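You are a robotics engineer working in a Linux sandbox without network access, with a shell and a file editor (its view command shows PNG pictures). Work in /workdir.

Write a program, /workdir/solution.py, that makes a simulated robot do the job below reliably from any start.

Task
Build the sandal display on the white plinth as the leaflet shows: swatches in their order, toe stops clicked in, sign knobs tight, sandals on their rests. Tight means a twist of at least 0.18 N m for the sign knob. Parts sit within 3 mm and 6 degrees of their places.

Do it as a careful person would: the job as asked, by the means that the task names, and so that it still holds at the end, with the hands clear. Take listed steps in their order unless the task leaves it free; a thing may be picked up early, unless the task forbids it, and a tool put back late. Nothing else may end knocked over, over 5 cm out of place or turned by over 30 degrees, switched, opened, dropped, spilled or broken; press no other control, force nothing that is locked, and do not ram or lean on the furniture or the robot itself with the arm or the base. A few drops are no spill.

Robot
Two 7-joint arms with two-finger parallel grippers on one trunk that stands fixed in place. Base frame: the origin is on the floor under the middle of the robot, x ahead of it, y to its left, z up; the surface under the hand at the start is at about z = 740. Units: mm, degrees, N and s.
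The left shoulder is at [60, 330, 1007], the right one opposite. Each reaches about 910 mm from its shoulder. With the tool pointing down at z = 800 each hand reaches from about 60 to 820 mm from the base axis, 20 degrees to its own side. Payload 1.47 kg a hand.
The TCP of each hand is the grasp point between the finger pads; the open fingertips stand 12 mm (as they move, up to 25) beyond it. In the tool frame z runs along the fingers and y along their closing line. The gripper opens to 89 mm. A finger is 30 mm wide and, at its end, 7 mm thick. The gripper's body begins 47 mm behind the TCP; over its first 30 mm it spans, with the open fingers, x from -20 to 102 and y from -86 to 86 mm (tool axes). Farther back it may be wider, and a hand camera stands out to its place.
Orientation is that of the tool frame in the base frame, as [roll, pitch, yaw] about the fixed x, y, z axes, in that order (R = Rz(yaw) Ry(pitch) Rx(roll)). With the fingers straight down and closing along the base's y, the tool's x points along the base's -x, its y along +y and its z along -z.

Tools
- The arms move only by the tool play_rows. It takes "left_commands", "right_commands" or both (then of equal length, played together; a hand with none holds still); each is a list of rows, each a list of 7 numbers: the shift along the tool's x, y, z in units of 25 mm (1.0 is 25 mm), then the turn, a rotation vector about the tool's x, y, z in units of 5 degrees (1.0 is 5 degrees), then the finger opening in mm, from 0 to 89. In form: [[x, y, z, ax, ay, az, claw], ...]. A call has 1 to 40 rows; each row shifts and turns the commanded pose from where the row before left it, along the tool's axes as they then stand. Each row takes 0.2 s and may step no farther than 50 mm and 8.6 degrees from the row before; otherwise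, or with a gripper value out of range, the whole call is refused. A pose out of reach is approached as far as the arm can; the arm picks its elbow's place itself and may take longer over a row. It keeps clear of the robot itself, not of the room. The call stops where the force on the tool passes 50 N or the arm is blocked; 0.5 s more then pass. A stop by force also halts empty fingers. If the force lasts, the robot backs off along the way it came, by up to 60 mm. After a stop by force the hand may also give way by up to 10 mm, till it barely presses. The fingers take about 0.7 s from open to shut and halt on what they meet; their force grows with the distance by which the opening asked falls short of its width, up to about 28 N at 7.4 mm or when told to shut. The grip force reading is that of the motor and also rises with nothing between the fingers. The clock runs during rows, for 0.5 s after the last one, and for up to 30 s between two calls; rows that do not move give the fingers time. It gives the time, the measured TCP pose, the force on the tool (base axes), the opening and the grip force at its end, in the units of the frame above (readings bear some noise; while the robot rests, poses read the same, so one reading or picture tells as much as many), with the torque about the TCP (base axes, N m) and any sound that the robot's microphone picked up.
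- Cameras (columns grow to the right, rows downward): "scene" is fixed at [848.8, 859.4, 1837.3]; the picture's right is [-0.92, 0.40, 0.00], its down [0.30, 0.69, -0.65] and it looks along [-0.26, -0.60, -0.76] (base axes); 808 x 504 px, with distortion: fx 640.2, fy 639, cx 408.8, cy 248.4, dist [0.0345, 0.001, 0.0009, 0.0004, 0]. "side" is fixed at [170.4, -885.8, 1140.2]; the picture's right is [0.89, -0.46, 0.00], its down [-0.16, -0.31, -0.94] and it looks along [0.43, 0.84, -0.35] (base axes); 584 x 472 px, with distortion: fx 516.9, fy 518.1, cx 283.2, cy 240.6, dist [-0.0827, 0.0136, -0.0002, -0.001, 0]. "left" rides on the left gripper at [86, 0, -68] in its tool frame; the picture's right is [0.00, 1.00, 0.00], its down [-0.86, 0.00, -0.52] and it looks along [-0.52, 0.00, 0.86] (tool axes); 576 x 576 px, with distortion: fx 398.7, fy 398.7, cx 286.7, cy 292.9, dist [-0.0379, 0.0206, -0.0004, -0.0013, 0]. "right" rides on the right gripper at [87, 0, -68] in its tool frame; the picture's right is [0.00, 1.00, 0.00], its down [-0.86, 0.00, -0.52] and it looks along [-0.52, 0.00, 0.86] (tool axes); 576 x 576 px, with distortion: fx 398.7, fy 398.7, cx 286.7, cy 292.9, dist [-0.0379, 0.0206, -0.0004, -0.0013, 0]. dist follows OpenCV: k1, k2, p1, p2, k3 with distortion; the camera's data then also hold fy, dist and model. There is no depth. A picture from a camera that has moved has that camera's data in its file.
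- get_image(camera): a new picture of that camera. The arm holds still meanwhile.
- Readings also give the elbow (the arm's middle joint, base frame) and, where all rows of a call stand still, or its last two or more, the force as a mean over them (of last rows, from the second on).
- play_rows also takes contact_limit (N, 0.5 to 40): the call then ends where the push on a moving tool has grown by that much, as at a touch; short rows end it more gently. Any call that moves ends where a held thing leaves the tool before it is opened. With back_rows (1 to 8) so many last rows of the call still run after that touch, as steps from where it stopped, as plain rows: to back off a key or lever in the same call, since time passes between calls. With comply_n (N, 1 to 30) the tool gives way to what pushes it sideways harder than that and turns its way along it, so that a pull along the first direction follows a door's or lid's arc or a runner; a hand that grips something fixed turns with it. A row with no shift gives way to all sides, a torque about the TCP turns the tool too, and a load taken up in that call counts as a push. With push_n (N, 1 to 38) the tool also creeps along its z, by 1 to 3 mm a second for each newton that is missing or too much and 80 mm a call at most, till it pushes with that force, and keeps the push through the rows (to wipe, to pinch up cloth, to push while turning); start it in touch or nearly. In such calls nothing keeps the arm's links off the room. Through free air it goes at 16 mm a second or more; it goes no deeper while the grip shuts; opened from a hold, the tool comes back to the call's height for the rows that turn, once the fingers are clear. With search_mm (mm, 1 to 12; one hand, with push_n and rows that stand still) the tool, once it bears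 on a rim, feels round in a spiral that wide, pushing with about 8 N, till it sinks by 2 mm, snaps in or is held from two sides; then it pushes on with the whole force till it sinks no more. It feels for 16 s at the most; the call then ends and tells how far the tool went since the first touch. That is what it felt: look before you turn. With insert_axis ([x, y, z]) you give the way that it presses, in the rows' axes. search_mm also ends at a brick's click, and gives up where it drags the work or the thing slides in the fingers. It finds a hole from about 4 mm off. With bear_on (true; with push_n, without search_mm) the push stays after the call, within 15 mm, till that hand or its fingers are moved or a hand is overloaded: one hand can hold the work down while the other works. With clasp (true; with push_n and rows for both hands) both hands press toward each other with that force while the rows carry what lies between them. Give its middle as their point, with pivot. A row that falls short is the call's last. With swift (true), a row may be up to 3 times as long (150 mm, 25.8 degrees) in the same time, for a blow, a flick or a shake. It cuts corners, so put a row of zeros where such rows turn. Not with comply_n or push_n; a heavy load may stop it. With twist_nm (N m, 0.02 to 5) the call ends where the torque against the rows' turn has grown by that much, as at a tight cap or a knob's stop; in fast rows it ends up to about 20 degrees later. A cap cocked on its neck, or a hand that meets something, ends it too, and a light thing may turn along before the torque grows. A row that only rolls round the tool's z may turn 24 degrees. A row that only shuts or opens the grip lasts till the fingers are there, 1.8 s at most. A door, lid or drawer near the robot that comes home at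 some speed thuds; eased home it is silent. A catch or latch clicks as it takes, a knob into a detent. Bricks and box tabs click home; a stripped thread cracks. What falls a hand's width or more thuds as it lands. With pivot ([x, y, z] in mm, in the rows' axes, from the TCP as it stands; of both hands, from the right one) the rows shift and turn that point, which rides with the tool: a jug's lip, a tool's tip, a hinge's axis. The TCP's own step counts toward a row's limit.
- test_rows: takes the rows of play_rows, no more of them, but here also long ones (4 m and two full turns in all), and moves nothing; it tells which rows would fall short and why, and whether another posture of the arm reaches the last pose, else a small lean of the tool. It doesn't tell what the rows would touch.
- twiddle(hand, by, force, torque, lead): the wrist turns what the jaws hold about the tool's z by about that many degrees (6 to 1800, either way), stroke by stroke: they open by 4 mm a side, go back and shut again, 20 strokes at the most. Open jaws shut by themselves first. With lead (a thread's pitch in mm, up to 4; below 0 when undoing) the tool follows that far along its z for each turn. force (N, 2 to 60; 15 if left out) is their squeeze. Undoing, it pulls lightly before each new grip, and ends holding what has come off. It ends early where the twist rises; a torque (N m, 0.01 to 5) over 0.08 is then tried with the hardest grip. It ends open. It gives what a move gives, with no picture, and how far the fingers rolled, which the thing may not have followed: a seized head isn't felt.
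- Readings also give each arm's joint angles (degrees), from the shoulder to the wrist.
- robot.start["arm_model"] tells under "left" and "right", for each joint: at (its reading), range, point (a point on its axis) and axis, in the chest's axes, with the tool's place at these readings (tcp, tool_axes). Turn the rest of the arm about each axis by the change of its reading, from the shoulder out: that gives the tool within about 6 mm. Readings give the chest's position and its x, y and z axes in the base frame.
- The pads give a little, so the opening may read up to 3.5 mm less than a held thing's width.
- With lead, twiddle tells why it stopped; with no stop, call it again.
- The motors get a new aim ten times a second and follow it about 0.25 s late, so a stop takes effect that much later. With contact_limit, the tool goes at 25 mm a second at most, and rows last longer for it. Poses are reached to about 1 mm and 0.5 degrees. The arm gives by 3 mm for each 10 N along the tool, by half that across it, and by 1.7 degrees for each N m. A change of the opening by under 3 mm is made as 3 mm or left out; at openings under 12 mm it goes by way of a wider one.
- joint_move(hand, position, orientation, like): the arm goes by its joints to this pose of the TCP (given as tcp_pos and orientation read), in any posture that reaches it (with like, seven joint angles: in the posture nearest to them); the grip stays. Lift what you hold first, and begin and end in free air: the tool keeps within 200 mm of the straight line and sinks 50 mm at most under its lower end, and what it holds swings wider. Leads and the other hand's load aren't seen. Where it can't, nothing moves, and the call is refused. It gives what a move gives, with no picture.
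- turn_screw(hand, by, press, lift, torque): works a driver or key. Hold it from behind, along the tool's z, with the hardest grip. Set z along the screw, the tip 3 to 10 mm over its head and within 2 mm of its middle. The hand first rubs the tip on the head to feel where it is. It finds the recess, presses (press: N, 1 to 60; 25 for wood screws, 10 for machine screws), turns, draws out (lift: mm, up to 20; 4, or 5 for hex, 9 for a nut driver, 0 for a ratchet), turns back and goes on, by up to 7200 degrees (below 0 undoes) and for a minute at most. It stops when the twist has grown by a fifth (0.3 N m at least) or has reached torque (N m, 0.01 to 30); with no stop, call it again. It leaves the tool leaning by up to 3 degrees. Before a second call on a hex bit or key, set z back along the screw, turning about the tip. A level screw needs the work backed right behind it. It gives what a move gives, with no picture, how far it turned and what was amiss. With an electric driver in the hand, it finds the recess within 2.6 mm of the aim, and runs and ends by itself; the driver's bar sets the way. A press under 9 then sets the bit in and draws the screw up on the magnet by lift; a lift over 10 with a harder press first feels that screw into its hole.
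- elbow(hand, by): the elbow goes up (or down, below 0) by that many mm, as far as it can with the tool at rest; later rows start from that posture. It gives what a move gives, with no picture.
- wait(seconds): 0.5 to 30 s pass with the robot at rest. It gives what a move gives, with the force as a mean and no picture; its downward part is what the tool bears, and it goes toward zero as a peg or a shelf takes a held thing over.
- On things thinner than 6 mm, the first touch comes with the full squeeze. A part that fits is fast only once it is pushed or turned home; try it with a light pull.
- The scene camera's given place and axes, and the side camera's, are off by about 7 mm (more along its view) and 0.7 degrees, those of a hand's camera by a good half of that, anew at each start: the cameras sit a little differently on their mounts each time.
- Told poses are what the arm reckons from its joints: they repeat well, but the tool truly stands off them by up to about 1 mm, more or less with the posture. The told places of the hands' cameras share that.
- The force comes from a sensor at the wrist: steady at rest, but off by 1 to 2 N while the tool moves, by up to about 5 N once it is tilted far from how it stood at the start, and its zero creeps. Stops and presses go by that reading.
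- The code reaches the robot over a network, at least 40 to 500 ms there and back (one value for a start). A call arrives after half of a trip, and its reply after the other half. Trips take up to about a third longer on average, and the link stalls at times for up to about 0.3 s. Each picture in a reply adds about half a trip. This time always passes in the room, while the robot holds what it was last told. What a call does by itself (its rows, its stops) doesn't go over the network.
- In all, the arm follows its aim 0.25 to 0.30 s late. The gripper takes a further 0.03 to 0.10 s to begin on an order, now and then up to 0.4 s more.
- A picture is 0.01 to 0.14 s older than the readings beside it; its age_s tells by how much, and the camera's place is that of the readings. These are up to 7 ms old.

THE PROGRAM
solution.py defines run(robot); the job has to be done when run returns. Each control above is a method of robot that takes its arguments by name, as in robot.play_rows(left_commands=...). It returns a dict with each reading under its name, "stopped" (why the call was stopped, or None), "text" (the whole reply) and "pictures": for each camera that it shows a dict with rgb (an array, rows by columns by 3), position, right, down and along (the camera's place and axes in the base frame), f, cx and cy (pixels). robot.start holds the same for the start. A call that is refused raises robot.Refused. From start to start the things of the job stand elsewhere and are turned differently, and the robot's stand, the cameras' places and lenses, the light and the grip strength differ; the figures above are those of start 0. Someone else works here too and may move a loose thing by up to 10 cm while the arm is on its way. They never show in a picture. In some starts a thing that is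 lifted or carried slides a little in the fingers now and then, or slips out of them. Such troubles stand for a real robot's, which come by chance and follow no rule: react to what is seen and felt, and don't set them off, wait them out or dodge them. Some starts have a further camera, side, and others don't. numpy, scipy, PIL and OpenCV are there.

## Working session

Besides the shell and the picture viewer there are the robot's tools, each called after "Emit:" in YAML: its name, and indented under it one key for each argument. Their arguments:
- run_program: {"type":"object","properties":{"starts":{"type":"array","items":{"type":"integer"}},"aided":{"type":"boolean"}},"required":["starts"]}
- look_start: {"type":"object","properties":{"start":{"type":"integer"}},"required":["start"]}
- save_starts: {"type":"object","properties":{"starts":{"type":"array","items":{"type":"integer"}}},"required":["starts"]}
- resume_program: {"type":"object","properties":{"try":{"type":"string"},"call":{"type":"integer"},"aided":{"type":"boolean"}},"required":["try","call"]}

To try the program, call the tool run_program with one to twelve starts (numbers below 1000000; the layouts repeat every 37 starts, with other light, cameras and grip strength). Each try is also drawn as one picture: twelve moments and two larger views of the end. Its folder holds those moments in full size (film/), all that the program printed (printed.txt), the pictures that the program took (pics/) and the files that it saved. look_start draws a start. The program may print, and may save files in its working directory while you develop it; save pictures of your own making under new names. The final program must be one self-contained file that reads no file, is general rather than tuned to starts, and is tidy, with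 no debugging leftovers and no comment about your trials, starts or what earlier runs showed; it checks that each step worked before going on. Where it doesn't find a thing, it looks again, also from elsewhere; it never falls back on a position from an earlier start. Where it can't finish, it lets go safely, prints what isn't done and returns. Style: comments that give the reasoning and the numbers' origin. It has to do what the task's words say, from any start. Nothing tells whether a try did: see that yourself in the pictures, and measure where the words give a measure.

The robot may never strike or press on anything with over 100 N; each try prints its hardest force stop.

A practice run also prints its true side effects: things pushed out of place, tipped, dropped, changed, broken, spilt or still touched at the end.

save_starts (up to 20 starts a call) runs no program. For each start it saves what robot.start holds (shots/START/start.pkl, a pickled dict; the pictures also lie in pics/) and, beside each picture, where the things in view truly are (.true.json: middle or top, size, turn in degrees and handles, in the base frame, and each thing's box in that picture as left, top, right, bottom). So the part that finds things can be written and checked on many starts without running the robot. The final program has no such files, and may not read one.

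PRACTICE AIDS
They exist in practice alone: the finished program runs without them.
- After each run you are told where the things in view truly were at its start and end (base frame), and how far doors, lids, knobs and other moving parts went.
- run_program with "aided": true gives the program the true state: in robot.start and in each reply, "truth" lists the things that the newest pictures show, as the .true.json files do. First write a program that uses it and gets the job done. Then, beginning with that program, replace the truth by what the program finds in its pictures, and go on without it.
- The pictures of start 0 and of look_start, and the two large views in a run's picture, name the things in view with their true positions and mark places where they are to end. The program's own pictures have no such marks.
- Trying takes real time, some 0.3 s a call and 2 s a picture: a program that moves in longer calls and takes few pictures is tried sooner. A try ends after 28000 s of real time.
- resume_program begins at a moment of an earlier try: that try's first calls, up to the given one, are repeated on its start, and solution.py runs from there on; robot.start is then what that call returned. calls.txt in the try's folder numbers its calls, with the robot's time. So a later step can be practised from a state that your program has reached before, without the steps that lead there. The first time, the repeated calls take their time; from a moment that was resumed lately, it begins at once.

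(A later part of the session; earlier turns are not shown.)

```bash
cd /workdir && cat src/h_*.py
```

```text
# ----------------------------------------------------------------------------------------------
# The bench: what is known to stand where, and how to look at it.
# ----------------------------------------------------------------------------------------------

TABLE_HEIGHT = 740.0                   # as the task states it
WHOLE_TABLE = ((-210, 345), (-600, 500))


class Bench:
    def __init__(self, robot):
        self.link = Link(robot)
        self.arms = self.left, self.right = [Arm(self.link, name, self.surroundings) for name in ('left', 'right')]
        self.plinth, self.fixtures = plinth_shape(), fixture_boxes()
        self.kit = None
        self.parts = []
        # Till they are seen, the leaflet may be anywhere behind the board, and the parts anywhere on it.
        self.leaflet = box((0, 250), (-280, 390), (-20, 330), pose((220, 0, -20), spin(Y * 30)))
        self.unseen = np.vstack([box((-220, 300), (-500, 500), (-40, 50)),
                                 box((-60, 100), (380, 440), (0, 195)), box((-60, 100), (-440, -380), (0, 195))])

    def other(self, arm):
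        return self.right if arm is self.left else self.left

    def nearer(self, point):
        """The arm for a place; the one that is already at work keeps it if the place is near the middle."""
        return min(self.arms, key=lambda arm: np.linalg.norm(point - arm.shoulder) + 60 * self.parked(arm))

    def things(self, without=()):
        """Boxes of all that stands on the table."""
        boxes = [moved(self.fixtures, self.kit)]
        boxes += [part.boxes() for part in self.parts if part.pose is not None and part not in without]
        return np.vstack(boxes)

    def surroundings(self, without=()):
        if self.kit is None:
            return box((200, 1500), (-1500, 1500), (0, TABLE_HEIGHT + 215))
        # Other people's things begin 80 mm beyond the board's right edge: small cubes, then taller ones.
        zones = np.vstack([self.leaflet, self.unseen, box((105, 290), (-700, -517), (-40, 3)),
                           box((-300, 600), (-1200, -700), (-40, 200))])
        boxes = [self.things(without), moved(zones, self.kit)]
        # A fallen part may stand in a seat again, or lean on something near the place of its fall.
        for part in self.parts:
            boxes += [moved(part.shape.boxes, T) for T in part.seats]
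            if part.seats and part.pose is None:
                half, foot = 0.6 * part.shape.size.max(), (*part.lost_at[:2], self.kit[2, 3])
                boxes.append(box((-half, half), (-half, half), (-40, half), pose(foot)))
        return np.vstack(boxes)

    def obstacles(self, arm, without=()):
        return np.vstack([self.surroundings(without), grown(self.other(arm).own_boxes(), 10)])

    def way_to(self, arm, T, opening=None, tries=0):
        start, obstacles, hand = arm.stance(), self.obstacles(arm), arm.hand()
        for goal in arm.stances(T):
            ends = start, goal, hand, hand if opening is None else hand_boxes(opening), obstacles
            way = arm.route(*ends) or arm.detour(*ends, tries)
            if way and arm.reaches(way):
                return way
        return None

    def go(self, arm, T, opening=None):
        way = self.way_to(arm, T, opening, 1000)
        if not way:
            self.unwind(arm)
            way = self.way_to(arm, T, opening, 2000)
        if not way:
            raise Trouble(f'the {arm.name} arm finds no free way')
        arm.follow(way, opening)

    def unwind(self, arm):
        """To an easy posture, high over the arm's own side, from which most ways are open."""
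        here = arm.stance()
        for out, up in ((430, 60), (380, 130), (480, 0)):
            place = arm.shoulder + out * unit((here.p - arm.shoulder) * (1, 1, 0)) + Z * up
            heading = arm.bearing(place) + np.clip(here.heading - arm.bearing(here.p), -90, 90)
            way = self.way_to(arm, pose(place, tool_axes(heading)), tries=600)
            if way:
                return arm.follow(way)
        log('no unwind')  #DEV

    def berth_of(self, arm):
        """Out to its own side and high up, where the other arm has the whole plinth."""
        return arm.shoulder + (250, arm.side * 260, 90)

    def parked(self, arm):
        return np.linalg.norm(arm.tool()[:3, 3] - self.berth_of(arm)) < 30

    def park(self, arm):
        place = self.berth_of(arm)
        for attempt in range(2):
            if self.parked(arm):
                return
            here = arm.stance()
            roll = np.clip(here.heading - arm.bearing(here.p), -120, 120)
            for turn in (roll, 0, -roll):
                way = self.way_to(arm, pose(place, tool_axes(arm.bearing(place) + turn)))
                if way:
                    return arm.follow(way)
            self.unwind(arm)
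        raise Trouble(f'the {arm.name} arm finds no way aside')

    def use(self, arm):
        if not self.other(arm).part:
            self.park(self.other(arm))
        return arm

    def discount(self, views, without=()):
        """Make the views pass over the edges of all that is known."""
        things = [(part.shape, part.pose) for part in self.parts if part.pose is not None and part not in without]
        for view in views:
            view.discount(things, *(moved(boxes, self.kit) for boxes in (self.fixtures[1:], TABLE_TOP, self.leaflet)))

    def snap(self, arm):
        view = arm.view()
        view.others = self.other(arm).own_boxes()
        keep(view, arm, self)  #DEV
        return view

    def look(self, arm, points, distance, prefer=None, without=(), leans=(-20, 0, 20, 40)):
        """A picture of some points from about that distance.

        prefer(sight, tools) gives further costs, in seconds, for the lines of sight on offer."""
        points = np.atleast_2d(points)
        middle = (points.min(0) + points.max(0)) / 2
        rolls, leans, scales = np.reshape(np.meshgrid(np.arange(-165, 166, 22), leans, (1, 1.25, 1.6, 2)), (3, -1))
        axes = tool_axes(arm.bearing(middle) + rolls, leans)
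        sight = axes @ CAMERA[:3, 2]
        tools = pose(middle - sight * (distance * scales)[:, None] - axes @ CAMERA[:3, 3], axes)
        gaps, strain = arm.room(tools, hand_boxes(WIDE_OPEN), self.obstacles(arm))
        cost = 4 * strain + 12 * (scales - 1) + np.where(gaps < 13, np.inf, 0)
        cost += prefer(sight, tools) if prefer else 0
        here, things = arm.stance(), grown(self.things(without), -1) if self.kit is not None else ()
        for k in np.nonzero(np.isfinite(cost))[0]:
            eye = apply(tools[k], CAMERA[:3, 3])
            cost[k] += 25 * np.mean(ray_lengths(eye, points - eye, things) < 1)
            cost[k] += 0.6 * here.seconds_to(Stance.near(tools[k], arm.bearing(middle) + rolls[k]))
        for attempt in range(16):
            k = cost.argmin()
            way = np.isfinite(cost[k]) and self.way_to(arm, tools[k], WIDE_OPEN)
            if way:
                arm.follow(way, WIDE_OPEN)
                return self.snap(arm)
            cost += 6 * (np.linalg.norm(spin_of(axes[k].T @ axes), axis=1) < 30)
            cost[k] = np.inf
            if attempt == 7:
                self.unwind(arm)
        raise Trouble(f'the {arm.name} arm finds no place to look from')

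    def find_kit(self):
        """Find the plinth, learn from it how the hands' cameras truly sit, and survey the board."""
        height = TABLE_HEIGHT - TABLE_Z
        first = [View(self.link.robot.start['pictures'][arm.name], arm.told(), arm.width(), arm.seat)
                 for arm in self.arms]
        kit = find_plinth(self.plinth, first, height)
        for arm, x in ((self.left, 500), (self.right, 500), (self.left, 650), (self.right, 400)):
            if kit is None:
                first.append(self.look(self.use(arm), (x, 60 * arm.side, height), 480, leans=(10, 25, 40)))
                kit = find_plinth(self.plinth, first[::-1], height)
        if kit is None:
            raise Trouble('the plinth was not found')
        self.kit, views, touches = kit, [], []
        for arm in self.arms:
            self.use(arm)
            rolls = np.array([-140, -70, 0, 70, 140])
            if arm.stance().heading > arm.bearing(kit[:3, 3]):
                rolls = rolls[::-1]
            own = []
            for roll, lean in zip(rolls, (10, 45, -5, 40, 15)):
                wanted = tool_axes(arm.bearing(kit[:3, 3]) + roll, lean)
                own.append(self.look(arm, kit[:3, 3], 330, leans=(-5, 10, 25, 45), prefer=lambda sight, tools: (
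                    np.linalg.norm(spin_of(wanted.T @ tools[:, :3, :3]), axis=1))))
            arm.seat.white = white_of(own, self.kit)
            self.kit, found = calibrate(self.plinth, self.kit, own, self.fixtures, False)
            if np.median(found) < 0.4:
                raise Trouble(f'the {arm.name} camera does not show the plinth well enough')
            touches.append(self.touch_plinth(arm))
            views += self.survey(arm) + own
        self.kit[2, 3] = np.mean(touches)
        for arm, touch in zip(self.arms, touches):
            arm.seat.offset[2] = self.kit[2, 3] - touch
        for view in views:
            view.update()
        # The survey sees the plinth from far aside, which tells its turn from that of the cameras.
        for _ in range(2):
            self.kit = calibrate(self.plinth, self.kit, views, self.fixtures, True)[0]
        log('kit', self.kit[:3, 3], round(yaw_of(self.kit), 2), touches, [arm.seat.offset for arm in self.arms])  #DEV
        return views

    def touch_plinth(self, arm):
        """The height of the plinth's top as this arm reckons it, by a light touch of the fingertips."""
        spot, opening = apply(self.kit, (-70, 0, 0)), 40.0
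        here = arm.stance()
        heading = arm.bearing(spot) + np.clip(here.heading - arm.bearing(here.p), -120, 120)
        self.go(arm, pose(spot + Z * 110, tool_axes(heading)), opening)
        arm.straight_to(pose(spot + Z * (fingertip(opening) + 10), tool_axes(heading)))
        if not arm.shift(Z * -22, mm=1.5, contact_limit=3)['stopped']:
            raise Trouble('the plinth is not where it was seen')
        height = arm.told()[2, 3] - fingertip(arm.width())
        arm.shift(Z * 100)
        return height

    def survey(self, arm):
        """Four pictures of the arm's half of the board, each slanted another way."""
        views = []
        for x, y, slant in ((-130, 370, (0.15, -0.1)), (-40, 330, (-0.3, 0.35)), (70, 340, (0.35, 0.3)), (170, 330, (0, -0.1))):
            wanted = unit((slant[0], slant[1] * arm.side, -1))
            views.append(self.look(arm, apply(self.kit, (x, y * arm.side, BOARD_Z)), 400, leans=(0, 15, 30, 45),
                                   prefer=lambda sight, tools: 0.4 * angle(sight, wanted)))
        return views

    def read_leaflet(self):
        """Find where the leaflet stands, and read the swatches' order, far to near, from its plan."""
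        shape, views = leaflet_shape(), []

        def facing(sight, tools):
            return 0.5 * angle(sight, (0.8, 0, -0.6))

        def best(poses, doubt, reaches):
            return max((fit(shape, T, views, (), doubt, reaches) for T in poses), key=lambda result: result[1])

        for arm, y in ((self.right, 0), (self.left, 60), (self.right, -80)):
            views.append(self.look(self.use(arm), apply(self.kit, (300, y, 70)), 400, facing, leans=(-40, -25, -10)))
            # Its long lines tell distance and turn wherever it stands sideways; that is scanned next.
            T = best([self.kit @ pose((x, 0, TABLE_Z + 3), spin(Z * yaw)) for x in range(205, 311, 15)
                      for yaw in range(-12, 13, 4)], ON_SURFACE, (12, 7, 3))[0]
            T = best([T @ pose(Y * aside) for aside in range(-240, 241, 6)], ON_SURFACE, (5, 3))[0]
            T, share, _ = best([T], (9, 9, 2, 1, 2, 5), (6, 4, 3, 2, 2))
            log('leaflet', (inverse(self.kit) @ T)[:3, 3], yaw_of(T), share)  #DEV
            if share > 0.5:
                self.leaflet = grown(moved(shape.boxes, inverse(self.kit) @ T), 5)
                view = self.look(arm, apply(T, on_leaflet(0.77, 0.15)), 200, facing, leans=(-40, -25, -10, 5))
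                order = swatch_order(view, fit(shape, T, [view], (), (2, 2, 1, 0.3, 0.3, 0.3), (6, 4, 3, 2, 2))[0])
                if order:
                    return order
        raise Trouble('the leaflet could not be read')

    def spot(self, parts, views):
        """Give those of the parts a pose that the views show at a place not taken by another."""
        offers, things = [], self.things()
        for shape in {part.shape for part in parts}:
            alike = [part for part in parts if part.shape is shape]
            count = 8 if alike[0].colour == 'black' else 2 + len(alike)
            offers += [(share, T, shape) for share, T in sightings(alike[0], views, self.kit, things, WHOLE_TABLE, count)]
        for share, T, shape in sorted(offers, key=lambda offer: -offer[0]):
            waiting = [part for part in parts if part.shape is shape and part.pose is None]
            if waiting and share > 0.3 and self.vacant(shape, T):
                waiting[0].pose, waiting[0].sure = T, False
                log('spot', waiting[0].name, share, self.where(waiting[0]))  #DEV

    def where(self, part):  #DEV
        return apply(inverse(self.kit), part.middle()).round(1), round(part.tilt(), 1), round(yaw_of(part.pose), 1), truth_error(part)  #DEV

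    def vacant(self, shape, T):
        others = [part.boxes() for part in self.parts if part.pose is not None]
        return not others or clearance(grown(moved(shape.boxes, T), -5)[None], np.vstack(others))[0] > 0

    def searches(self, part):
        """Ever wider searches, as pictures and the area to scan: round the place of loss, then the whole table."""
        if part.lost_at is not None:
            x, y, _ = apply(inverse(self.kit), part.lost_at)
            point, views = apply(self.kit, (x, y, BOARD_Z)), []
            for distance in (380, 300):
                for _ in range(3):
                    views.append(self.look(self.use(self.nearer(point)), point, distance, from_new_side(views, 40),
                                           leans=(-15, 0, 15, 30, 45)))
                yield views, ((x - 240, x + 240), (y - 240, y + 240))
        for arm in sorted(self.arms, key=self.parked):
            for y in (330, 90):
                views = []
                for x in (-110, 190, -50, 130, 40):
                    views.append(self.look(self.use(arm), apply(self.kit, (x, y * arm.side, BOARD_Z)), 400,
                                           from_new_side(views, 35), leans=(-15, 0, 15, 30, 45)))
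                yield views, (WHOLE_TABLE[0], (y * arm.side - 260, y * arm.side + 260))

    def confirm(self, part, view, doubt=STANDING, more=0.0):
        """Whether a picture shows the part about where it is thought to be; if so, refine its pose.

        One picture tells little along its line of sight, so the part's height is mostly kept."""
        T, share, length = fit(part.shape, part.pose, [view], self.things([part]), doubt, (12, 8, 5, 3, 2, 2))
        log('confirm', part.name, share, length, (T - part.pose)[:3, 3], spin_of(T[:3, :3] @ part.pose[:3, :3].T))  #DEV
        show(part, T, view, self, 'confirm %.2f' % share)  #DEV
        if share < part.proof + more or length < 60:
            return False
        part.pose = T
        return True

    def close_look(self, part, views):
        points = apply(part.pose, part.shape.middle + np.vstack([np.eye(3), -np.eye(3)]) * part.shape.size * 0.3)
        distance = 150 + 0.65 * part.shape.size.max()
        views.append(self.look(self.use(self.nearer(part.middle())), points, distance, from_new_side(views, 45), [part]))

    def examine(self, part):
        """Close pictures from several sides tell the part's pose, and that it is this part.

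        The dark parts are told apart here: a place that shows another one is handed over to it."""
        views, x, y = [], *apply(inverse(self.kit), part.middle())[:2]
        reach = 45 + part.shape.size.max() / 2
        area = ((x - reach, x + reach), (y - reach, y + reach))
        rivals = {other.shape: other for other in self.parts if other.colour == part.colour == 'black' and not other.sure}
        self.close_look(part, views)
        for _ in range(4):
            self.close_look(part, views)
            near = [other for other in self.parts if other.pose is not None and other.colour == part.colour == 'black'
                    and np.linalg.norm(other.middle() - part.middle()) < 20]
            things = self.things(near + [part])
            if not part.colour:
                self.discount([view for view in views if view.news is None], [part])
            T, share, length = fit(part.shape, part.pose, views, things, (8, 8, 3, 6, 6, 8))
            offers = [(share * min(1.0, length / 200) + 0.02, T, part)]
            if part.colour and (share < 0.5 or not part.sure):
                for kind in {**rivals, part.shape: part}.values():
                    offers += [(share, T, kind) for share, T in sightings(kind, views, self.kit, things, area, 2)
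                               if np.linalg.norm(apply(T, kind.shape.middle) - part.middle()) < 30]
            share, T, kind = max(offers, key=lambda offer: offer[0])
            log('examine', part.name, [(k.name, round(s, 2), round(angle(P[:3, 2], Z))) for s, P, k in offers])  #DEV
            for view in views[-2:]: show(kind, T, view, self, 'examine %.2f' % share)  #DEV
            if share < kind.proof:
                if len(views) < 3:
                    continue
                return False
            if kind is not part:
                self.hand_over(kind.shape, T)
                return False
            if part.sure or not part.doubles:
                break
            poses = [T] + [T @ double for double in part.doubles]
            # Parts come upright unless they have toppled, so that pose needs less proof.
            scores = [part.evidence(P, views, things) + 25 * (P[2, 2] > 0.8) for P in poses]
            part.pose = T = fit(part.shape, poses[np.argmax(scores)], views, things, reaches=(4, 3, 2, 2))[0]
            log('doubles', np.round(scores))  #DEV
            if np.diff(np.sort(scores))[-1] > 22:
                break
        part.pose, part.sure, part.seats = levelled(T, part), True, []
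        log('located', part.name, self.where(part))  #DEV
        return True

    def hand_over(self, shape, T):
        """One of the parts of this shape that has not been seen from close by is at T."""
        unsure = [part for part in self.parts if part.shape is shape and not part.sure]
        if unsure:
            part = min(unsure, key=lambda p: 0 if p.pose is None else np.linalg.norm((p.pose - T)[:3, 3]))
            part.pose = T

    def locate(self, part):
        """Make sure where a part is: by a close look where it is thought to be, or else at what a search turns up."""
        if part.pose is not None:
            if self.examine(part):
                return
            part.lose(part.middle())
        for views, area in self.searches(part):
            self.discount(views)
            offers = sightings(part, views, self.kit, self.things(), area, 6 if part.colour == 'black' else 3, fallen=True)
            log('search', part.name, [(round(share, 2), apply(inverse(self.kit) @ T, part.shape.middle).round()) for share, T in offers[:4]])  #DEV
            tried = []
            for share, T in offers:
                point = apply(T, part.shape.middle)
                new = all(np.linalg.norm(point - other) > part.shape.size.max() / 2 for other in tried)
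                if new and len(tried) < 3 and share > 0.27 and self.vacant(part.shape, T):
                    tried.append(point)
                    part.pose = T
                    if self.examine(part):
                        return
                    part.pose = None
        raise Lost(f'the {part.name} was not found')

    def check_plinth(self):
        """The board is loose. If it has been pushed, all that stands on it has gone along; returns that motion."""
        views, arm = [], self.use(min(self.arms, key=self.parked))
        for _ in range(2):
            views.append(self.look(arm, self.kit[:3, 3], 380, from_new_side(views, 40), leans=(0, 15, 30, 45)))
        things = self.things()[3:]
        starts = [self.kit] + [T for T in [find_plinth(self.plinth, views, self.kit[2, 3])] if T is not None]
        T, share, _ = max((fit(self.plinth, T, views, things, ON_SURFACE, (16, 10, 5, 3, 2, 2)) for T in starts),
                          key=lambda result: result[1])
        motion = T @ inverse(self.kit)
        log('plinth', round(share, 2), (T - self.kit)[:3, 3], round(yaw_of(motion), 2))  #DEV
        if share > max(0.3, 0.08 + fit(self.plinth, self.kit, views, things, (0.1,) * 6, (2,))[1]) and (
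                np.linalg.norm((T - self.kit)[:3, 3]) > 1.5 or abs(yaw_of(motion)) > 0.5):
            for part in self.parts:
                if part.pose is not None and floor_height(*apply(inverse(self.kit), part.middle())[:2]) > TABLE_Z:
                    part.pose = motion @ part.pose
                part.seats = [motion @ seat for seat in part.seats]
            self.leaflet, self.kit = moved(self.leaflet, inverse(T) @ self.kit), T
            return motion
        return np.eye(4)


def swatch_order(view, leaflet):
    """The colours of the five dots in the leaflet's plan, or None if they are not clear.

    Only the dots' differences from their mean count, so cast, exposure and blur drop out."""
    dots = apply(leaflet, on_leaflet(0.7225, np.linspace(0.1937, 0.0567, 5)))
    seen, known = (np.log(rgb + 6) - np.log(rgb + 6).mean(0) for rgb in (
        view.sample(view.picture(), view.project(dots)[None])[0], np.array(list(PRINTED.values()), float)))
    order = linear_sum_assignment(-seen @ known.T)[1]
    likeness = np.corrcoef(seen.ravel(), known[order].ravel())[0, 1]
    log('order', order, likeness)  #DEV
    return [list(PRINTED)[k] for k in order] if likeness > 0.85 and view.shows(dots).all() else None


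def from_new_side(views, degrees):
    """A preference for lines of sight that are steep, yet that far from all earlier ones."""
    def prefer(sight, tools):
        short = sum(np.maximum(degrees - angle(sight, view.camera[:3, 2]), 0) for view in views)
        return 0.4 * short + 0.08 * np.maximum(angle(sight, -Z) - (35 if views else 0), 0)
    return prefer


def levelled(T, part):
    """A round part that lies or leans, turned about its own axis so that its y is level."""
    if part.turns < 24 or angle(T[:3, 2], Z) < 4:
        return T
    return T @ pose(R=spin(Z * np.degrees(np.arctan2(T[2, 1], T[2, 0]))))
```

```bash
cd /workdir && head -c 29000 src/i_*.py
```

```text
# ----------------------------------------------------------------------------------------------
# Carrying: choosing a grip that suits both ends of the way, picking up, and setting in.
# ----------------------------------------------------------------------------------------------

APPROACH = 45.0        # back along the fingers; from there the hand camera has the part in mid-picture
HOVER = 14.0           # between a carried part and the mouth of its seat
TOUCH = 3.5            # N; the force reading wavers by up to 2 N while the tool moves


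class Place:
    """Where a part is to go: equally good poses, in the base frame or on another part, its base.

    It goes in along its z by depth. Where it is wobbly, rubbing round on the rim would shift the seat
    or swivel the part in the fingers; where it yields, not even a touch is felt. A fine fit is only
    tried from upright. Once in, the part is shifted by nudge, in its own axes; settles is how it sinks
    when it is let go, and lean how many degrees it may then be off (the task allows 6)."""

    onward, in_air = 0.0, False

    def __init__(self, poses, depth=0.0, base=None, wobbly=False, yields=False, fine=False, nudge=None,
                 settles=np.eye(4), lean=5.5):
        self.poses, self.depth, self.base, self.wobbly, self.yields = poses, depth, base, wobbly, yields
        self.fine, self.nudge, self.settles, self.lean = fine, nudge, settles, lean

    def goals(self):
        return self.base.pose @ self.poses if self.base else self.poses

    def go_along(self, motion):
        if not self.base:
            self.poses = motion @ self.poses

    def has(self, part):
        """The task allows 3 mm. In a seat, all that counts is that the part is down in it."""
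        goal = self.goals()[0] @ self.settles
        off, turn = part.miss(goal)
        proud = (part.middle() - apply(goal, part.shape.middle))[2]
        log('miss', part.name, round(off, 1), round(proud, 1), round(turn, 1), truth_error(part))  #DEV
        return off < (4.5 if self.depth else 2.8) and proud < 2.5 and turn < self.lean


class Stopover(Place):
    """Poses at which a part can be gripped anew: lying somewhere, or in mid-air by the other hand.

    onward is what the rest of the way then costs, for each arm that brings it, pose and grip."""

    def __init__(self, poses, onward=0.0, in_air=False):
        super().__init__(poses)
        self.onward, self.in_air = onward, in_air


def stand_off(arm, tools, hand, obstacles):
    """For each tool pose, the shift to where it is approached from, and whether that is free.

    That is back along the fingers, or straight up where the arm cannot reach so far back."""
    back = -APPROACH * tools[:, :3, 2]
    back[np.isinf(Posture(arm.shoulder, shifted(tools, back)).strain())] = APPROACH * Z
    gaps, strain = arm.room(shifted(tools, back), hand, obstacles)
    return back, (gaps > 2.5) & np.isfinite(strain)


class Prices:
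    """For each pose of a part and each of some grips: the tool's pose, heading and stand-off, how far
    the fingers can open there, and a cost in seconds. slacks are openings beyond the part, with costs."""

    def __init__(self, arm, holds, tools, slacks, obstacles):
        self.tools = tools
        widths, size = np.array([grip.width for grip in holds]), self.tools.shape[:2]
        posture = Posture(arm.shoulder, self.tools.reshape(-1, 4, 4))
        self.heading = arm.bearing(self.tools[..., :3, 3]) + posture.roll.reshape(size)
        self.cost, self.opening, self.back = np.full(size, np.inf), np.zeros(size), np.zeros(size + (3,))
        strain = posture.strain().reshape(size)
        for width, (slack, extra) in itertools.product(set(widths), slacks):
            todo = np.isfinite(strain) & (self.tools[..., 2, 2] < 0.1) & (widths == width) & np.isinf(self.cost)
            gaps = np.zeros(size)
            gaps[todo] = arm.room(self.tools[todo], hand_boxes(width, width + slack), obstacles)[0]
            todo &= gaps > 1.8
            self.back[todo], free = stand_off(arm, self.tools[todo], hand_boxes(width + slack), obstacles)
            self.cost[todo] = np.where(free, (extra + 8 * strain + 2 * ramp(gaps, 6, 1.8))[todo], np.inf)
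            self.opening[todo] = width + slack

    def like(self, i, k):
        """Which entries have the tool turned within 25 degrees of that entry's."""
        return np.einsum('...ij,ij', self.tools[..., :3, :3], self.tools[i, k, :3, :3]) > 1 + 2 * np.cos(np.radians(25))


class Errand:
    """One planned pick and place."""

    def __init__(self, arm, part, grip, opening, way, back, place, choice):
        self.arm, self.part, self.grip, self.opening, self.way, self.back = arm, part, grip, opening, way, back
        self.place, self.choice = place, choice


def way_in(goal, depth):
    """The direction out of a seat; on a flat top that is simply up."""
    return goal[:3, 2] if depth else Z


def cheapest(costs, count):
    order = np.argsort(costs)[:count]
    return order[np.isfinite(costs[order])]


class Porter(Bench):
    def taking(self, part, poses, holds):
        """Each arm's prices for gripping the part at some poses."""
        tools = poses[:, None] @ np.array([grip.closing_in for grip in holds])
        obstacles = [self.surroundings([part])] + [grown(arm.own_boxes(), 10) for arm in self.arms if arm.part]
        return [Prices(arm, holds, tools, () if arm.part else ((16, 0), (8, 4)), np.vstack(obstacles)) for arm in self.arms]

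    def giving(self, part, place):
        """Each arm's prices for setting the part in, and for each goal the shift to where it hovers first."""
        tools = place.goals()[:, None] @ np.array([grip.tool for grip in part.grips])
        above = np.array([way_in(goal, place.depth) for goal in place.goals()]) * (place.depth + HOVER)
        giving = [Prices(arm, part.grips, tools, ((10, 0),), self.surroundings([part])) for arm in self.arms]
        for arm, prices in zip(self.arms, giving):
            hovering = Posture(arm.shoulder, shifted(tools, above[:, None]).reshape(-1, 4, 4))
            prices.cost += 4 * hovering.strain().reshape(tools.shape[:2]) + [grip.cost for grip in part.grips]
        return giving, above

    def plan(self, part, place, limit=np.inf):
        """The cheapest errand that brings a part to a place, or None."""
        starts = part.pose @ part.alike()
        taking, (giving, above) = self.taking(part, starts, part.grips), self.giving(part, place)
        # The hand turns by 40 degrees a second, and a change of arms takes a few seconds.
        total = np.array([(a.cost + np.abs(a.heading - arm.stance().heading) / 80 + 4 * self.parked(arm))[:, None]
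                          + b.cost + np.abs(a.heading[:, None] - b.heading) / 40
                          for arm, a, b in zip(self.arms, taking, giving)]) + place.onward
        for attempt in range(16):
            side, i, j, k = np.unravel_index(total.argmin(), total.shape)
            if not total[side, i, j, k] < limit:
                return None
            arm, grip, opening = self.use(self.arms[side]), part.grips[k], taking[side].opening[i, k]
            if attempt == 8:
                self.unwind(arm)
            pick, put, back = taking[side].tools[i, k], giving[side].tools[j, k], taking[side].back[i, k]
            tries = 200 if attempt > 2 else 0
            way = self.way_to(arm, shifted(pick, back), opening, tries)
            log('plan', part.name, arm.name, round(total[side, i, j, k], 1), 'grip', grip.width, grip.tool[:3, 3], round(angle(grip.tool[:3, 2], -Z)), 'open', opening, 'headings', round(taking[side].heading[i, k]), round(giving[side].heading[j, k]), 'way', bool(way))  #DEV
            if not way:
                total[side] += 6 * taking[side].like(i, k)[:, None]
                total[side, i, :, k] = np.inf
            elif self.can_carry(arm, part, grip, way, pick, put, above[j], tries):
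                part.pose = starts[i]
                return Errand(arm, part, grip, opening, way, back, place, j)
            else:
                total[side] += 6 * giving[side].like(j, k)
                total[side, i, j, k] = np.inf
        return None

    def can_carry(self, arm, part, grip, way, pick, put, above, tries):
        obstacles = self.surroundings([part]) if self.other(arm).part else self.obstacles(arm, [part])
        hand = np.vstack([hand_boxes(grip.width), moved(part.shape.boxes, inverse(grip.tool))])
        lift = self.lift_needed(arm, pick, hand, obstacles)
        passed = np.array([shifted(pick, (way[-1].p - pick[:3, 3]) / 2), shifted(put, above / 2), backed(put, APPROACH / 2)])
        if lift is None or arm.room(passed, hand_boxes(grip.width + 8), obstacles)[0].min() < 1.5:
            log('  no lift or passage', lift)  #DEV
            return False
        down = Stance.near(pick, way[-1].heading)
        for hover in arm.stances(shifted(put, above)):
            ends = down.at(down.p + Z * lift), hover, hand, hand, obstacles
            onward = arm.route(*ends) or arm.detour(*ends, tries)
            if onward and arm.reaches(way + [down] + onward + [hover.at(put[:3, 3])]):
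                return True
        log('  no onward', bool(onward))  #DEV
        return False

    @staticmethod
    def lift_needed(arm, tool, hand, obstacles):
        """How far the hand must rise till its load is out of any hole and clear of its neighbours."""
        heights = np.arange(15, 140, 5.0)
        clear = arm.room(shifted(tool, heights[:, None] * Z), hand, obstacles)[0] >= 7
        return heights[clear.argmax()] if clear.any() else None

    def resting_poses(self, part, lie, goal):
        """Poses at up to three free, flat spots on the way to the goal."""
        body = (corners(part.shape.boxes).reshape(-1, 3) - part.shape.middle) @ lie.T
        reach = np.linalg.norm(body[:, :2], axis=1).max()
        x, y = np.mgrid[-150:320:15, -450:451:15].reshape(2, -1)
        floor = floor_height(x, y)
        flat = np.all([floor_height(x + u, y + v) == floor for u, v, _ in oblong(reach + 8, reach + 8, 0)], axis=0)
        spots = self.kit @ pose(np.c_[x, y, floor][flat])
        hollows = moved(np.vstack([box((-140, 75), (108, 136), (0, 6)), box((-145, -119), (-140, -88), (0, 6))]), self.kit)
        room = clearance(moved(box((-reach, reach), (-reach, reach), (30, 110)), spots), self.surroundings([part]))
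        room = np.minimum(room, clearance(moved(box((-reach, reach), (-reach, reach), (4, 30)), spots),
                                          np.vstack([self.surroundings([part])[3:], hollows])))
        points, ends = spots[:, :3, 3], (part.middle(), goal[:3, 3])
        far = np.max([np.linalg.norm(points - self.arms[int(end[1] < 0)].shoulder, axis=1) for end in ends], axis=0)
        cost = np.maximum(far, 560) + 0.2 * sum(np.linalg.norm(points - end, axis=1) for end in ends) - 8 * room
        cost[(room < 10) | (np.linalg.norm(points - ends[0], axis=1) < 40)] = np.inf
        poses, turns = [], spin(np.arange(0, 360, 15)[:, None] * Z)
        while len(poses) < 3 and np.isfinite(cost).any():
            point = points[cost.argmin()]
            poses.append(pose(point - Z * body[:, 2].min(), turns @ lie) @ pose(-part.shape.middle))
            cost[np.linalg.norm(points - point, axis=1) < 70] = np.inf
        return np.reshape(poses, (-1, 4, 4))

    def last_grips(self, part, place):
        """For each arm, the best 20 of the grips that can set the part in, and their costs."""
        costs = [prices.cost.min(0) for prices in self.giving(part, place)[0]]
        return [([part.grips[k] for k in cheapest(cost, 20)], cost[cheapest(cost, 20)]) for cost in costs]

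    def lying_stopover(self, part, place):
        """Where a bar, which does not stand by itself, can be laid so that it can be taken at a slant."""
        poses = self.resting_poses(part, spin(Y * 90), place.goals()[0])
        poses = (poses[:, None] @ pose(R=spin([UP, Z * 180])))
        onward = np.full(len(poses), np.inf)
        for side, (holds, costs) in enumerate(self.last_grips(part, place)):
            if holds:
                prices = self.taking(part, poses.reshape(-1, 4, 4), holds)[side]
                onward = np.minimum(onward, (prices.cost + costs).reshape(len(poses), -1).min(1))
        return Stopover(poses.reshape(-1, 4, 4), np.repeat(onward, 2)[:, None])

    def meeting(self, part, place):
        """Poses in mid-air, tried at random, in which the other hand can take the part as it needs it."""
        def strains(arm, tools):
            strain = Posture(arm.shoulder, tools.reshape(-1, 4, 4)).strain().reshape(tools.shape[:-2])
            return np.where(tools[..., 2, 2] < 0.05, 8 * strain + 2 * tools[..., 2, 2], np.inf)

        def sweep(grip, tool):
            """What the hand takes up as it comes to a grip or leaves it."""
            return np.vstack([moved(hand_boxes(grip.width, grip.width + 16), backed(tool, mm)) for mm in (0, APPROACH)])

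        dice = np.random.default_rng(int(self.link.reading['t']))
        points = dice.uniform((360, -160, self.kit[2, 3] + 170), (500, 160, self.kit[2, 3] + 300), (1500, 3))
        poses = pose(points, Rotation.random(len(points), dice).as_matrix()) @ pose(-part.shape.middle)
        firsts, lasts = self.taking(part, part.pose @ part.alike(), part.grips), self.last_grips(part, place)
        offers = []
        for side, giver in enumerate(self.arms):
            taker, (holds, costs) = self.other(giver), lasts[1 - side]
            takes = [(grip, turn @ grip.tool, cost) for turn in part.alike()[::max(1, part.turns // 4)]
                     for grip, cost in zip(holds, costs)]
            if not takes:
                continue
            hands = np.array([sweep(grip, tool) for grip, tool, _ in takes])
            tools = poses[:, None] @ np.array([tool for _, tool, _ in takes])
            onward = strains(taker, tools) + strains(taker, backed(tools, APPROACH)) + [cost for *_, cost in takes]
            for k in cheapest(firsts[side].cost.min(0) + [grip.cost for grip in part.grips], 30):
                grip = part.grips[k]
                apart = np.where(clearance(hands, sweep(grip, grip.tool)) > 16, onward, np.inf)
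                for j in cheapest(apart.min(1) + strains(giver, poses @ grip.tool), 3):
                    bodies = [arm.body(tool, HAND_BOXES) for arm, tool in (
                        (giver, poses[j] @ grip.tool), (taker, backed(tools[j, apart[j].argmin()], APPROACH / 2)))]
                    if clearance(bodies[0][None], bodies[1])[0] > 24:
                        offers.append((side, poses[j], k, apart[j].min()))
        onward = np.full((2, 1, len(offers), len(part.grips)), np.inf)
        for j, (side, _, k, cost) in enumerate(offers):
            onward[side, 0, j, k] = cost
        log('meeting offers', len(offers))  #DEV
        return Stopover(np.array([offer[1] for offer in offers]), onward, in_air=True)

    def next_errand(self, part, place, regripped):
        """Straight to the place if that is easy; else by way of a stopover, where it is gripped anew."""
        def choices():
            if not (place.fine and part.tilt() > 10):
                yield place, np.inf if regripped or not part.stands else 28
            if part.stands:
                yield Stopover(self.resting_poses(part, np.eye(3), place.goals()[0])), np.inf
                yield place, np.inf
                yield Stopover(self.resting_poses(part, spin(Y * 90), place.goals()[0])), np.inf
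            elif part.turns > 2:
                yield self.lying_stopover(part, place), np.inf
            if part.shape.size.max() > 100:
                yield self.meeting(part, place), np.inf

        for stop_at, limit in choices():
            errand = len(stop_at.poses) and self.plan(part, stop_at, limit)
            if errand:
                return errand
        raise Trouble(f'no grip brings the {part.name} to its place')

    def close_in(self, errand):
        """Go to a part, see that it is still there, and shut the fingers on it."""
        arm, part, grip = errand.arm, errand.part, errand.grip
        arm.follow(errand.way, errand.opening)
        planned, part.sure = part.pose, False
        if not self.confirm(part, self.snap(arm), IN_A_HAND if self.other(arm).part else STANDING):
            raise Trouble(f'the {part.name} is not where it was')
        off, turn = part.miss(planned)
        if off > 6 or turn > 8:
            raise Trouble(f'the {part.name} has moved')
        tool = part.pose @ grip.closing_in
        arm.settle(shifted(tool, errand.back), 1.0)
        if arm.straight_to(tool, mm=6, contact_limit=6)['stopped']:
            self.withdraw(arm)
            raise Trouble(f'the fingers met something at the {part.name}')
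        arm.settle(tool, 0.8)
        arm.grip(0)
        log('gripped', part.name, arm.width(), grip.width, truth_error(part))  #DEV
        # The pads centre the part and turn it square; along them it stays where it was.
        arm.part, arm.span = part, grip.width
        arm.held = pose((inverse(arm.tool()) @ tool)[:3, 3] * (1, 0, 1)) @ inverse(grip.tool)
        if not arm.holds():
            self.let_go(arm, errand.opening)
            raise Trouble(f'the fingers did not get the {part.name}')

    def pick(self, errand):
        arm, part = errand.arm, errand.part
        self.close_in(errand)
        taken_from, part.pose = arm.tool() @ arm.held, None
        lift = self.lift_needed(arm, arm.tool(), arm.hand(), self.obstacles(arm)) or 60.0
        source = Place(taken_from[None], max(lift - 12, 0) if angle(taken_from[:3, 2], Z) < 8 else 0)
        arm.fallback, arm.seats = (source, 0), [taken_from] if source.depth else []
        if arm.shift(Z * lift, mm=12)['stopped'] or not arm.holds():
            raise Trouble(f'the {part.name} did not come along')

    def pass_on(self, errand, place):
        """Hold the part out to the other hand; returns that hand's errand."""
        giver, part = errand.arm, errand.part
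        self.go(giver, errand.place.goals()[errand.choice] @ inverse(giver.held))
        self.check_hold(giver, self.snap(giver))
        part.pose = giver.tool() @ giver.held
        errand = self.plan(part, place)
        if not errand:
            raise Trouble(f'the other hand cannot take the {part.name} over')
        self.close_in(errand)
        errand.arm.fallback, errand.arm.seats = (place, errand.choice), []
        self.let_go(giver, giver.span + 10)
        self.park(giver)
        part.pose = None
        return errand

    def check_hold(self, arm, view):
        """See whether the held part has slid down or swivelled between the pads, and if so, refit it.

        The hand camera sees it from one side only, so a part that seems in place is left as it is."""
        part, before = arm.part, view.tool @ arm.held
        if not arm.holds():
            raise Trouble(f'the {part.name} has slipped out')
        (_, firm_share, _), (free, share, length) = (
            fit(part.shape, before, [view], (), doubt, reaches, view.tool[:3, :3]) for doubt, reaches in (
                ((0.3, 0.2, 0.3, 0.2, 0.3, 0.2), (6, 4, 3, 2, 2)), ((2, 0.2, 4, 0.2, 4, 0.2), (24, 16, 10, 5, 3, 2, 2))))
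        shift = apply(before, part.shape.middle)[2] - apply(free, part.shape.middle)[2]
        swivel = np.linalg.norm(spin_of(free[:3, :3] @ before[:3, :3].T))
        slid = share > max(0.5, firm_share + 0.15) and length > 60 and (shift > 2 or swivel > 5)
        log('in hand', part.name, 'SLID' * int(slid), round(firm_share, 2), round(shift, 1), round(share, 2), round(length), view.tool[:3, :3].T @ (apply(free, part.shape.middle) - apply(before, part.shape.middle)), round(view.tool[:3, 1] @ spin_of(free[:3, :3] @ before[:3, :3].T), 1), truth_error(part, before), truth_error(part, free))  #DEV
        show(part, free, view, self, 'hand %.2f' % share)  #DEV
        DEV['views'][-1]['held'] = (part.name, arm.held) if 'DEV' in globals() else 0  #DEV
        if slid:
            arm.held = inverse(view.tool) @ free

    def put(self, arm, place, choice):
        """Carry the held part to a place, set it in and let go."""
        part = arm.part
        arm.seats = arm.seats[:1] + ([place.goals()[0]] if place.depth else [])

        def aim():
            goal = place.goals()[choice]
            return goal @ inverse(arm.held), way_in(goal, place.depth)

        tool, axis = aim()
        self.go(arm, shifted(tool, axis * (place.depth + HOVER)))
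        for _ in range(3):
            view = self.snap(arm)
            self.check_hold(arm, view)
            if place.base:
                view.others = np.vstack([view.others, moved(part.shape.boxes, view.tool @ arm.held)])
                self.confirm(place.base, view, place.base.play)
            tool, axis = aim()
            # A part may have slid in the fingers unseen, so it counts as in once it is well down.
            # The look after letting go decides, and a closer one if there is any doubt.
            short = self.lower(arm, tool, axis, place)
            if short < (min(0.55 * place.depth, 7) if place.depth else 9):
                goal = place.goals()[choice]
                if place.nudge is not None:
                    arm.shift(goal[:3, :3] @ place.nudge)
                self.let_go(arm, arm.span + 10)
                part.pose = goal @ place.settles
                part.sure = short < 1.6 and self.confirm(part, self.snap(arm), more=0.14)
                return
            arm.straight_to(shifted(tool, axis * (place.depth + HOVER)), mm=12)
        raise Trouble(f'the {part.name} does not go into its place')

    def lower(self, arm, tool, axis, place):
        """Bring the tool down along the axis to a pose, feeling for the mouth of the seat.

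        Returns how far the part stays short of its seat."""
        def short():
            return (arm.tool() - tool)[:3, 3] @ axis

        def descend(to, mm, limit=TOUCH):
            arm.shift(axis * (to - short()), mm, contact_limit=limit)
            if not arm.holds():
                raise Trouble(f'the {arm.part.name} has slipped out')

        def enters():
            descend(0 if place.yields else depth - 6, 1.5)
            log('  touch', round(short(), 1), 'of', depth, (arm.tool() - tool)[:3, 3], arm.read('contact_force'))  #DEV
            return short() < depth - 3 and not (place.yields and self.toe_height(arm, place.base) < level - 1.6)

        depth, mouth = place.depth, shifted(tool, axis * (place.depth + 4))
        arm.straight_to(mouth, mm=8, contact_limit=6)
        arm.settle(mouth)
        level = self.toe_height(arm, place.base) if place.yields else None
        entered = enters() or not depth
        if place.wobbly:
            # Taps in rings, 1.3 mm apart: about the play of the pins in their holes.
            taps = list(np.vstack([ring(1.3 * k, 0, count=5 * k) for k in (1, 2, 3)]) @ spin(swing(Z, axis)).T)
            while taps and not entered:
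                arm.shift(axis * (depth + 2.5 - short()))
                arm.settle(shifted(tool, axis * (depth + 2.5) + taps.pop(0)))
                entered = enters()
            if not entered:
                return depth
        elif not entered:
            # A chamfer leads the part in if the hand gives way; the spiral might drag the loose board.
            arm.press(-axis, 8, comply_n=2)
            log('  give', round(short(), 1), (arm.tool() - tool)[:3, 3])  #DEV
            if short() > depth - 3:
                arm.press(-axis, 9, search_mm=4)
                log('  search', round(short(), 1), (arm.tool() - tool)[:3, 3])  #DEV
        if depth > 6 and 1.5 < short() < depth - 3:
            descend(-3, 4 if depth > 12 else 1.5, 5)
            if short() > min(0.55 * depth, 7):
                arm.press(-axis, 11, search_mm=1.5)
        log('  seated', round(short(), 1), (arm.tool() - tool)[:3, 3], arm.read('contact_force'))  #DEV
        return short()

    def toe_height(self, arm, base):
        """A rest's toe gives way to 2 N, so only a picture tells that a pin has missed its hole."""
        view = self.snap(arm)
        view.others = np.vstack([view.others, moved(arm.part.shape.boxes, view.tool @ arm.held)])
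        T, share, _ = fit(base.shape, base.pose, [view], self.things([base]), (0.2, 0.5, 1, 0.5, 3, 1), (16, 10, 5, 3, 2, 2))
        log('  toe', round(share, 2), apply(T, TOE_HOLE) - apply(base.pose, TOE_HOLE))  #DEV
        show(base, T, view, self, 'toe %.2f' % share)  #DEV
        if share < base.proof:
            raise Trouble(f'the {base.name} is not where it was')
        return apply(T, TOE_HOLE)[2]

    def let_go(self, arm, opening):
        arm.part.pose, arm.part = arm.tool() @ arm.held, None
        arm.grip(max(opening, 14))             # under 12 mm the fingers go by way of a wider opening
        self.withdraw(arm)

    @staticmethod
    def withdraw(arm):
        tool = arm.tool()
        arm.straight_to(shifted(tool, stand_off(arm, tool[None], arm.hand(), ())[0][0]), mm=20)

    def recover(self):
        """After trouble: put back what is still held, and note where anything else was lost."""
        for arm in self.arms:
            if arm.part and arm.holds():
                try:
                    self.use(arm)
                    arm.part.pose = None
                    arm.shift(Z * (self.lift_needed(arm, arm.tool(), arm.hand(), self.obstacles(arm)) or 30), mm=12)
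                    self.put(arm, *arm.fallback)
                except Trouble:
                    log('could not put back')  #DEV
            if arm.part:
                part, at = arm.part, apply(arm.tool() @ arm.held, arm.part.shape.middle)
                if arm.holds():
                    arm.shift(Z * -300, mm=5, contact_limit=TOUCH)
                self.let_go(arm, arm.span + 16)
                part.lose(at, arm.seats)

    def bring(self, part, place):
        """Find a part, carry it to its place and see it there; after any trouble, look and try again."""
        regripped, failures = False, 0
        for _ in range(12):
            try:
                if not part.sure:
                    self.locate(part)
                if place.has(part):
                    return
                errand = self.next_errand(part, place, regripped)
                self.pick(errand)
                if errand.place.in_air:
                    errand = self.pass_on(errand, place)
                self.put(errand.arm, errand.place, errand.choice)
                regripped = part.tilt() < 10
            except Trouble as trouble:
                log('TROUBLE', trouble)  #DEV
                self.recover()
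                failures += 3 if isinstance(trouble, Lost) else 1
                if failures > 5:
                    raise
                if failures % 2 == 0:
                    place.go_along(self.check_plinth())
        raise Trouble(f'the {part.name} does not stay in its place')
```

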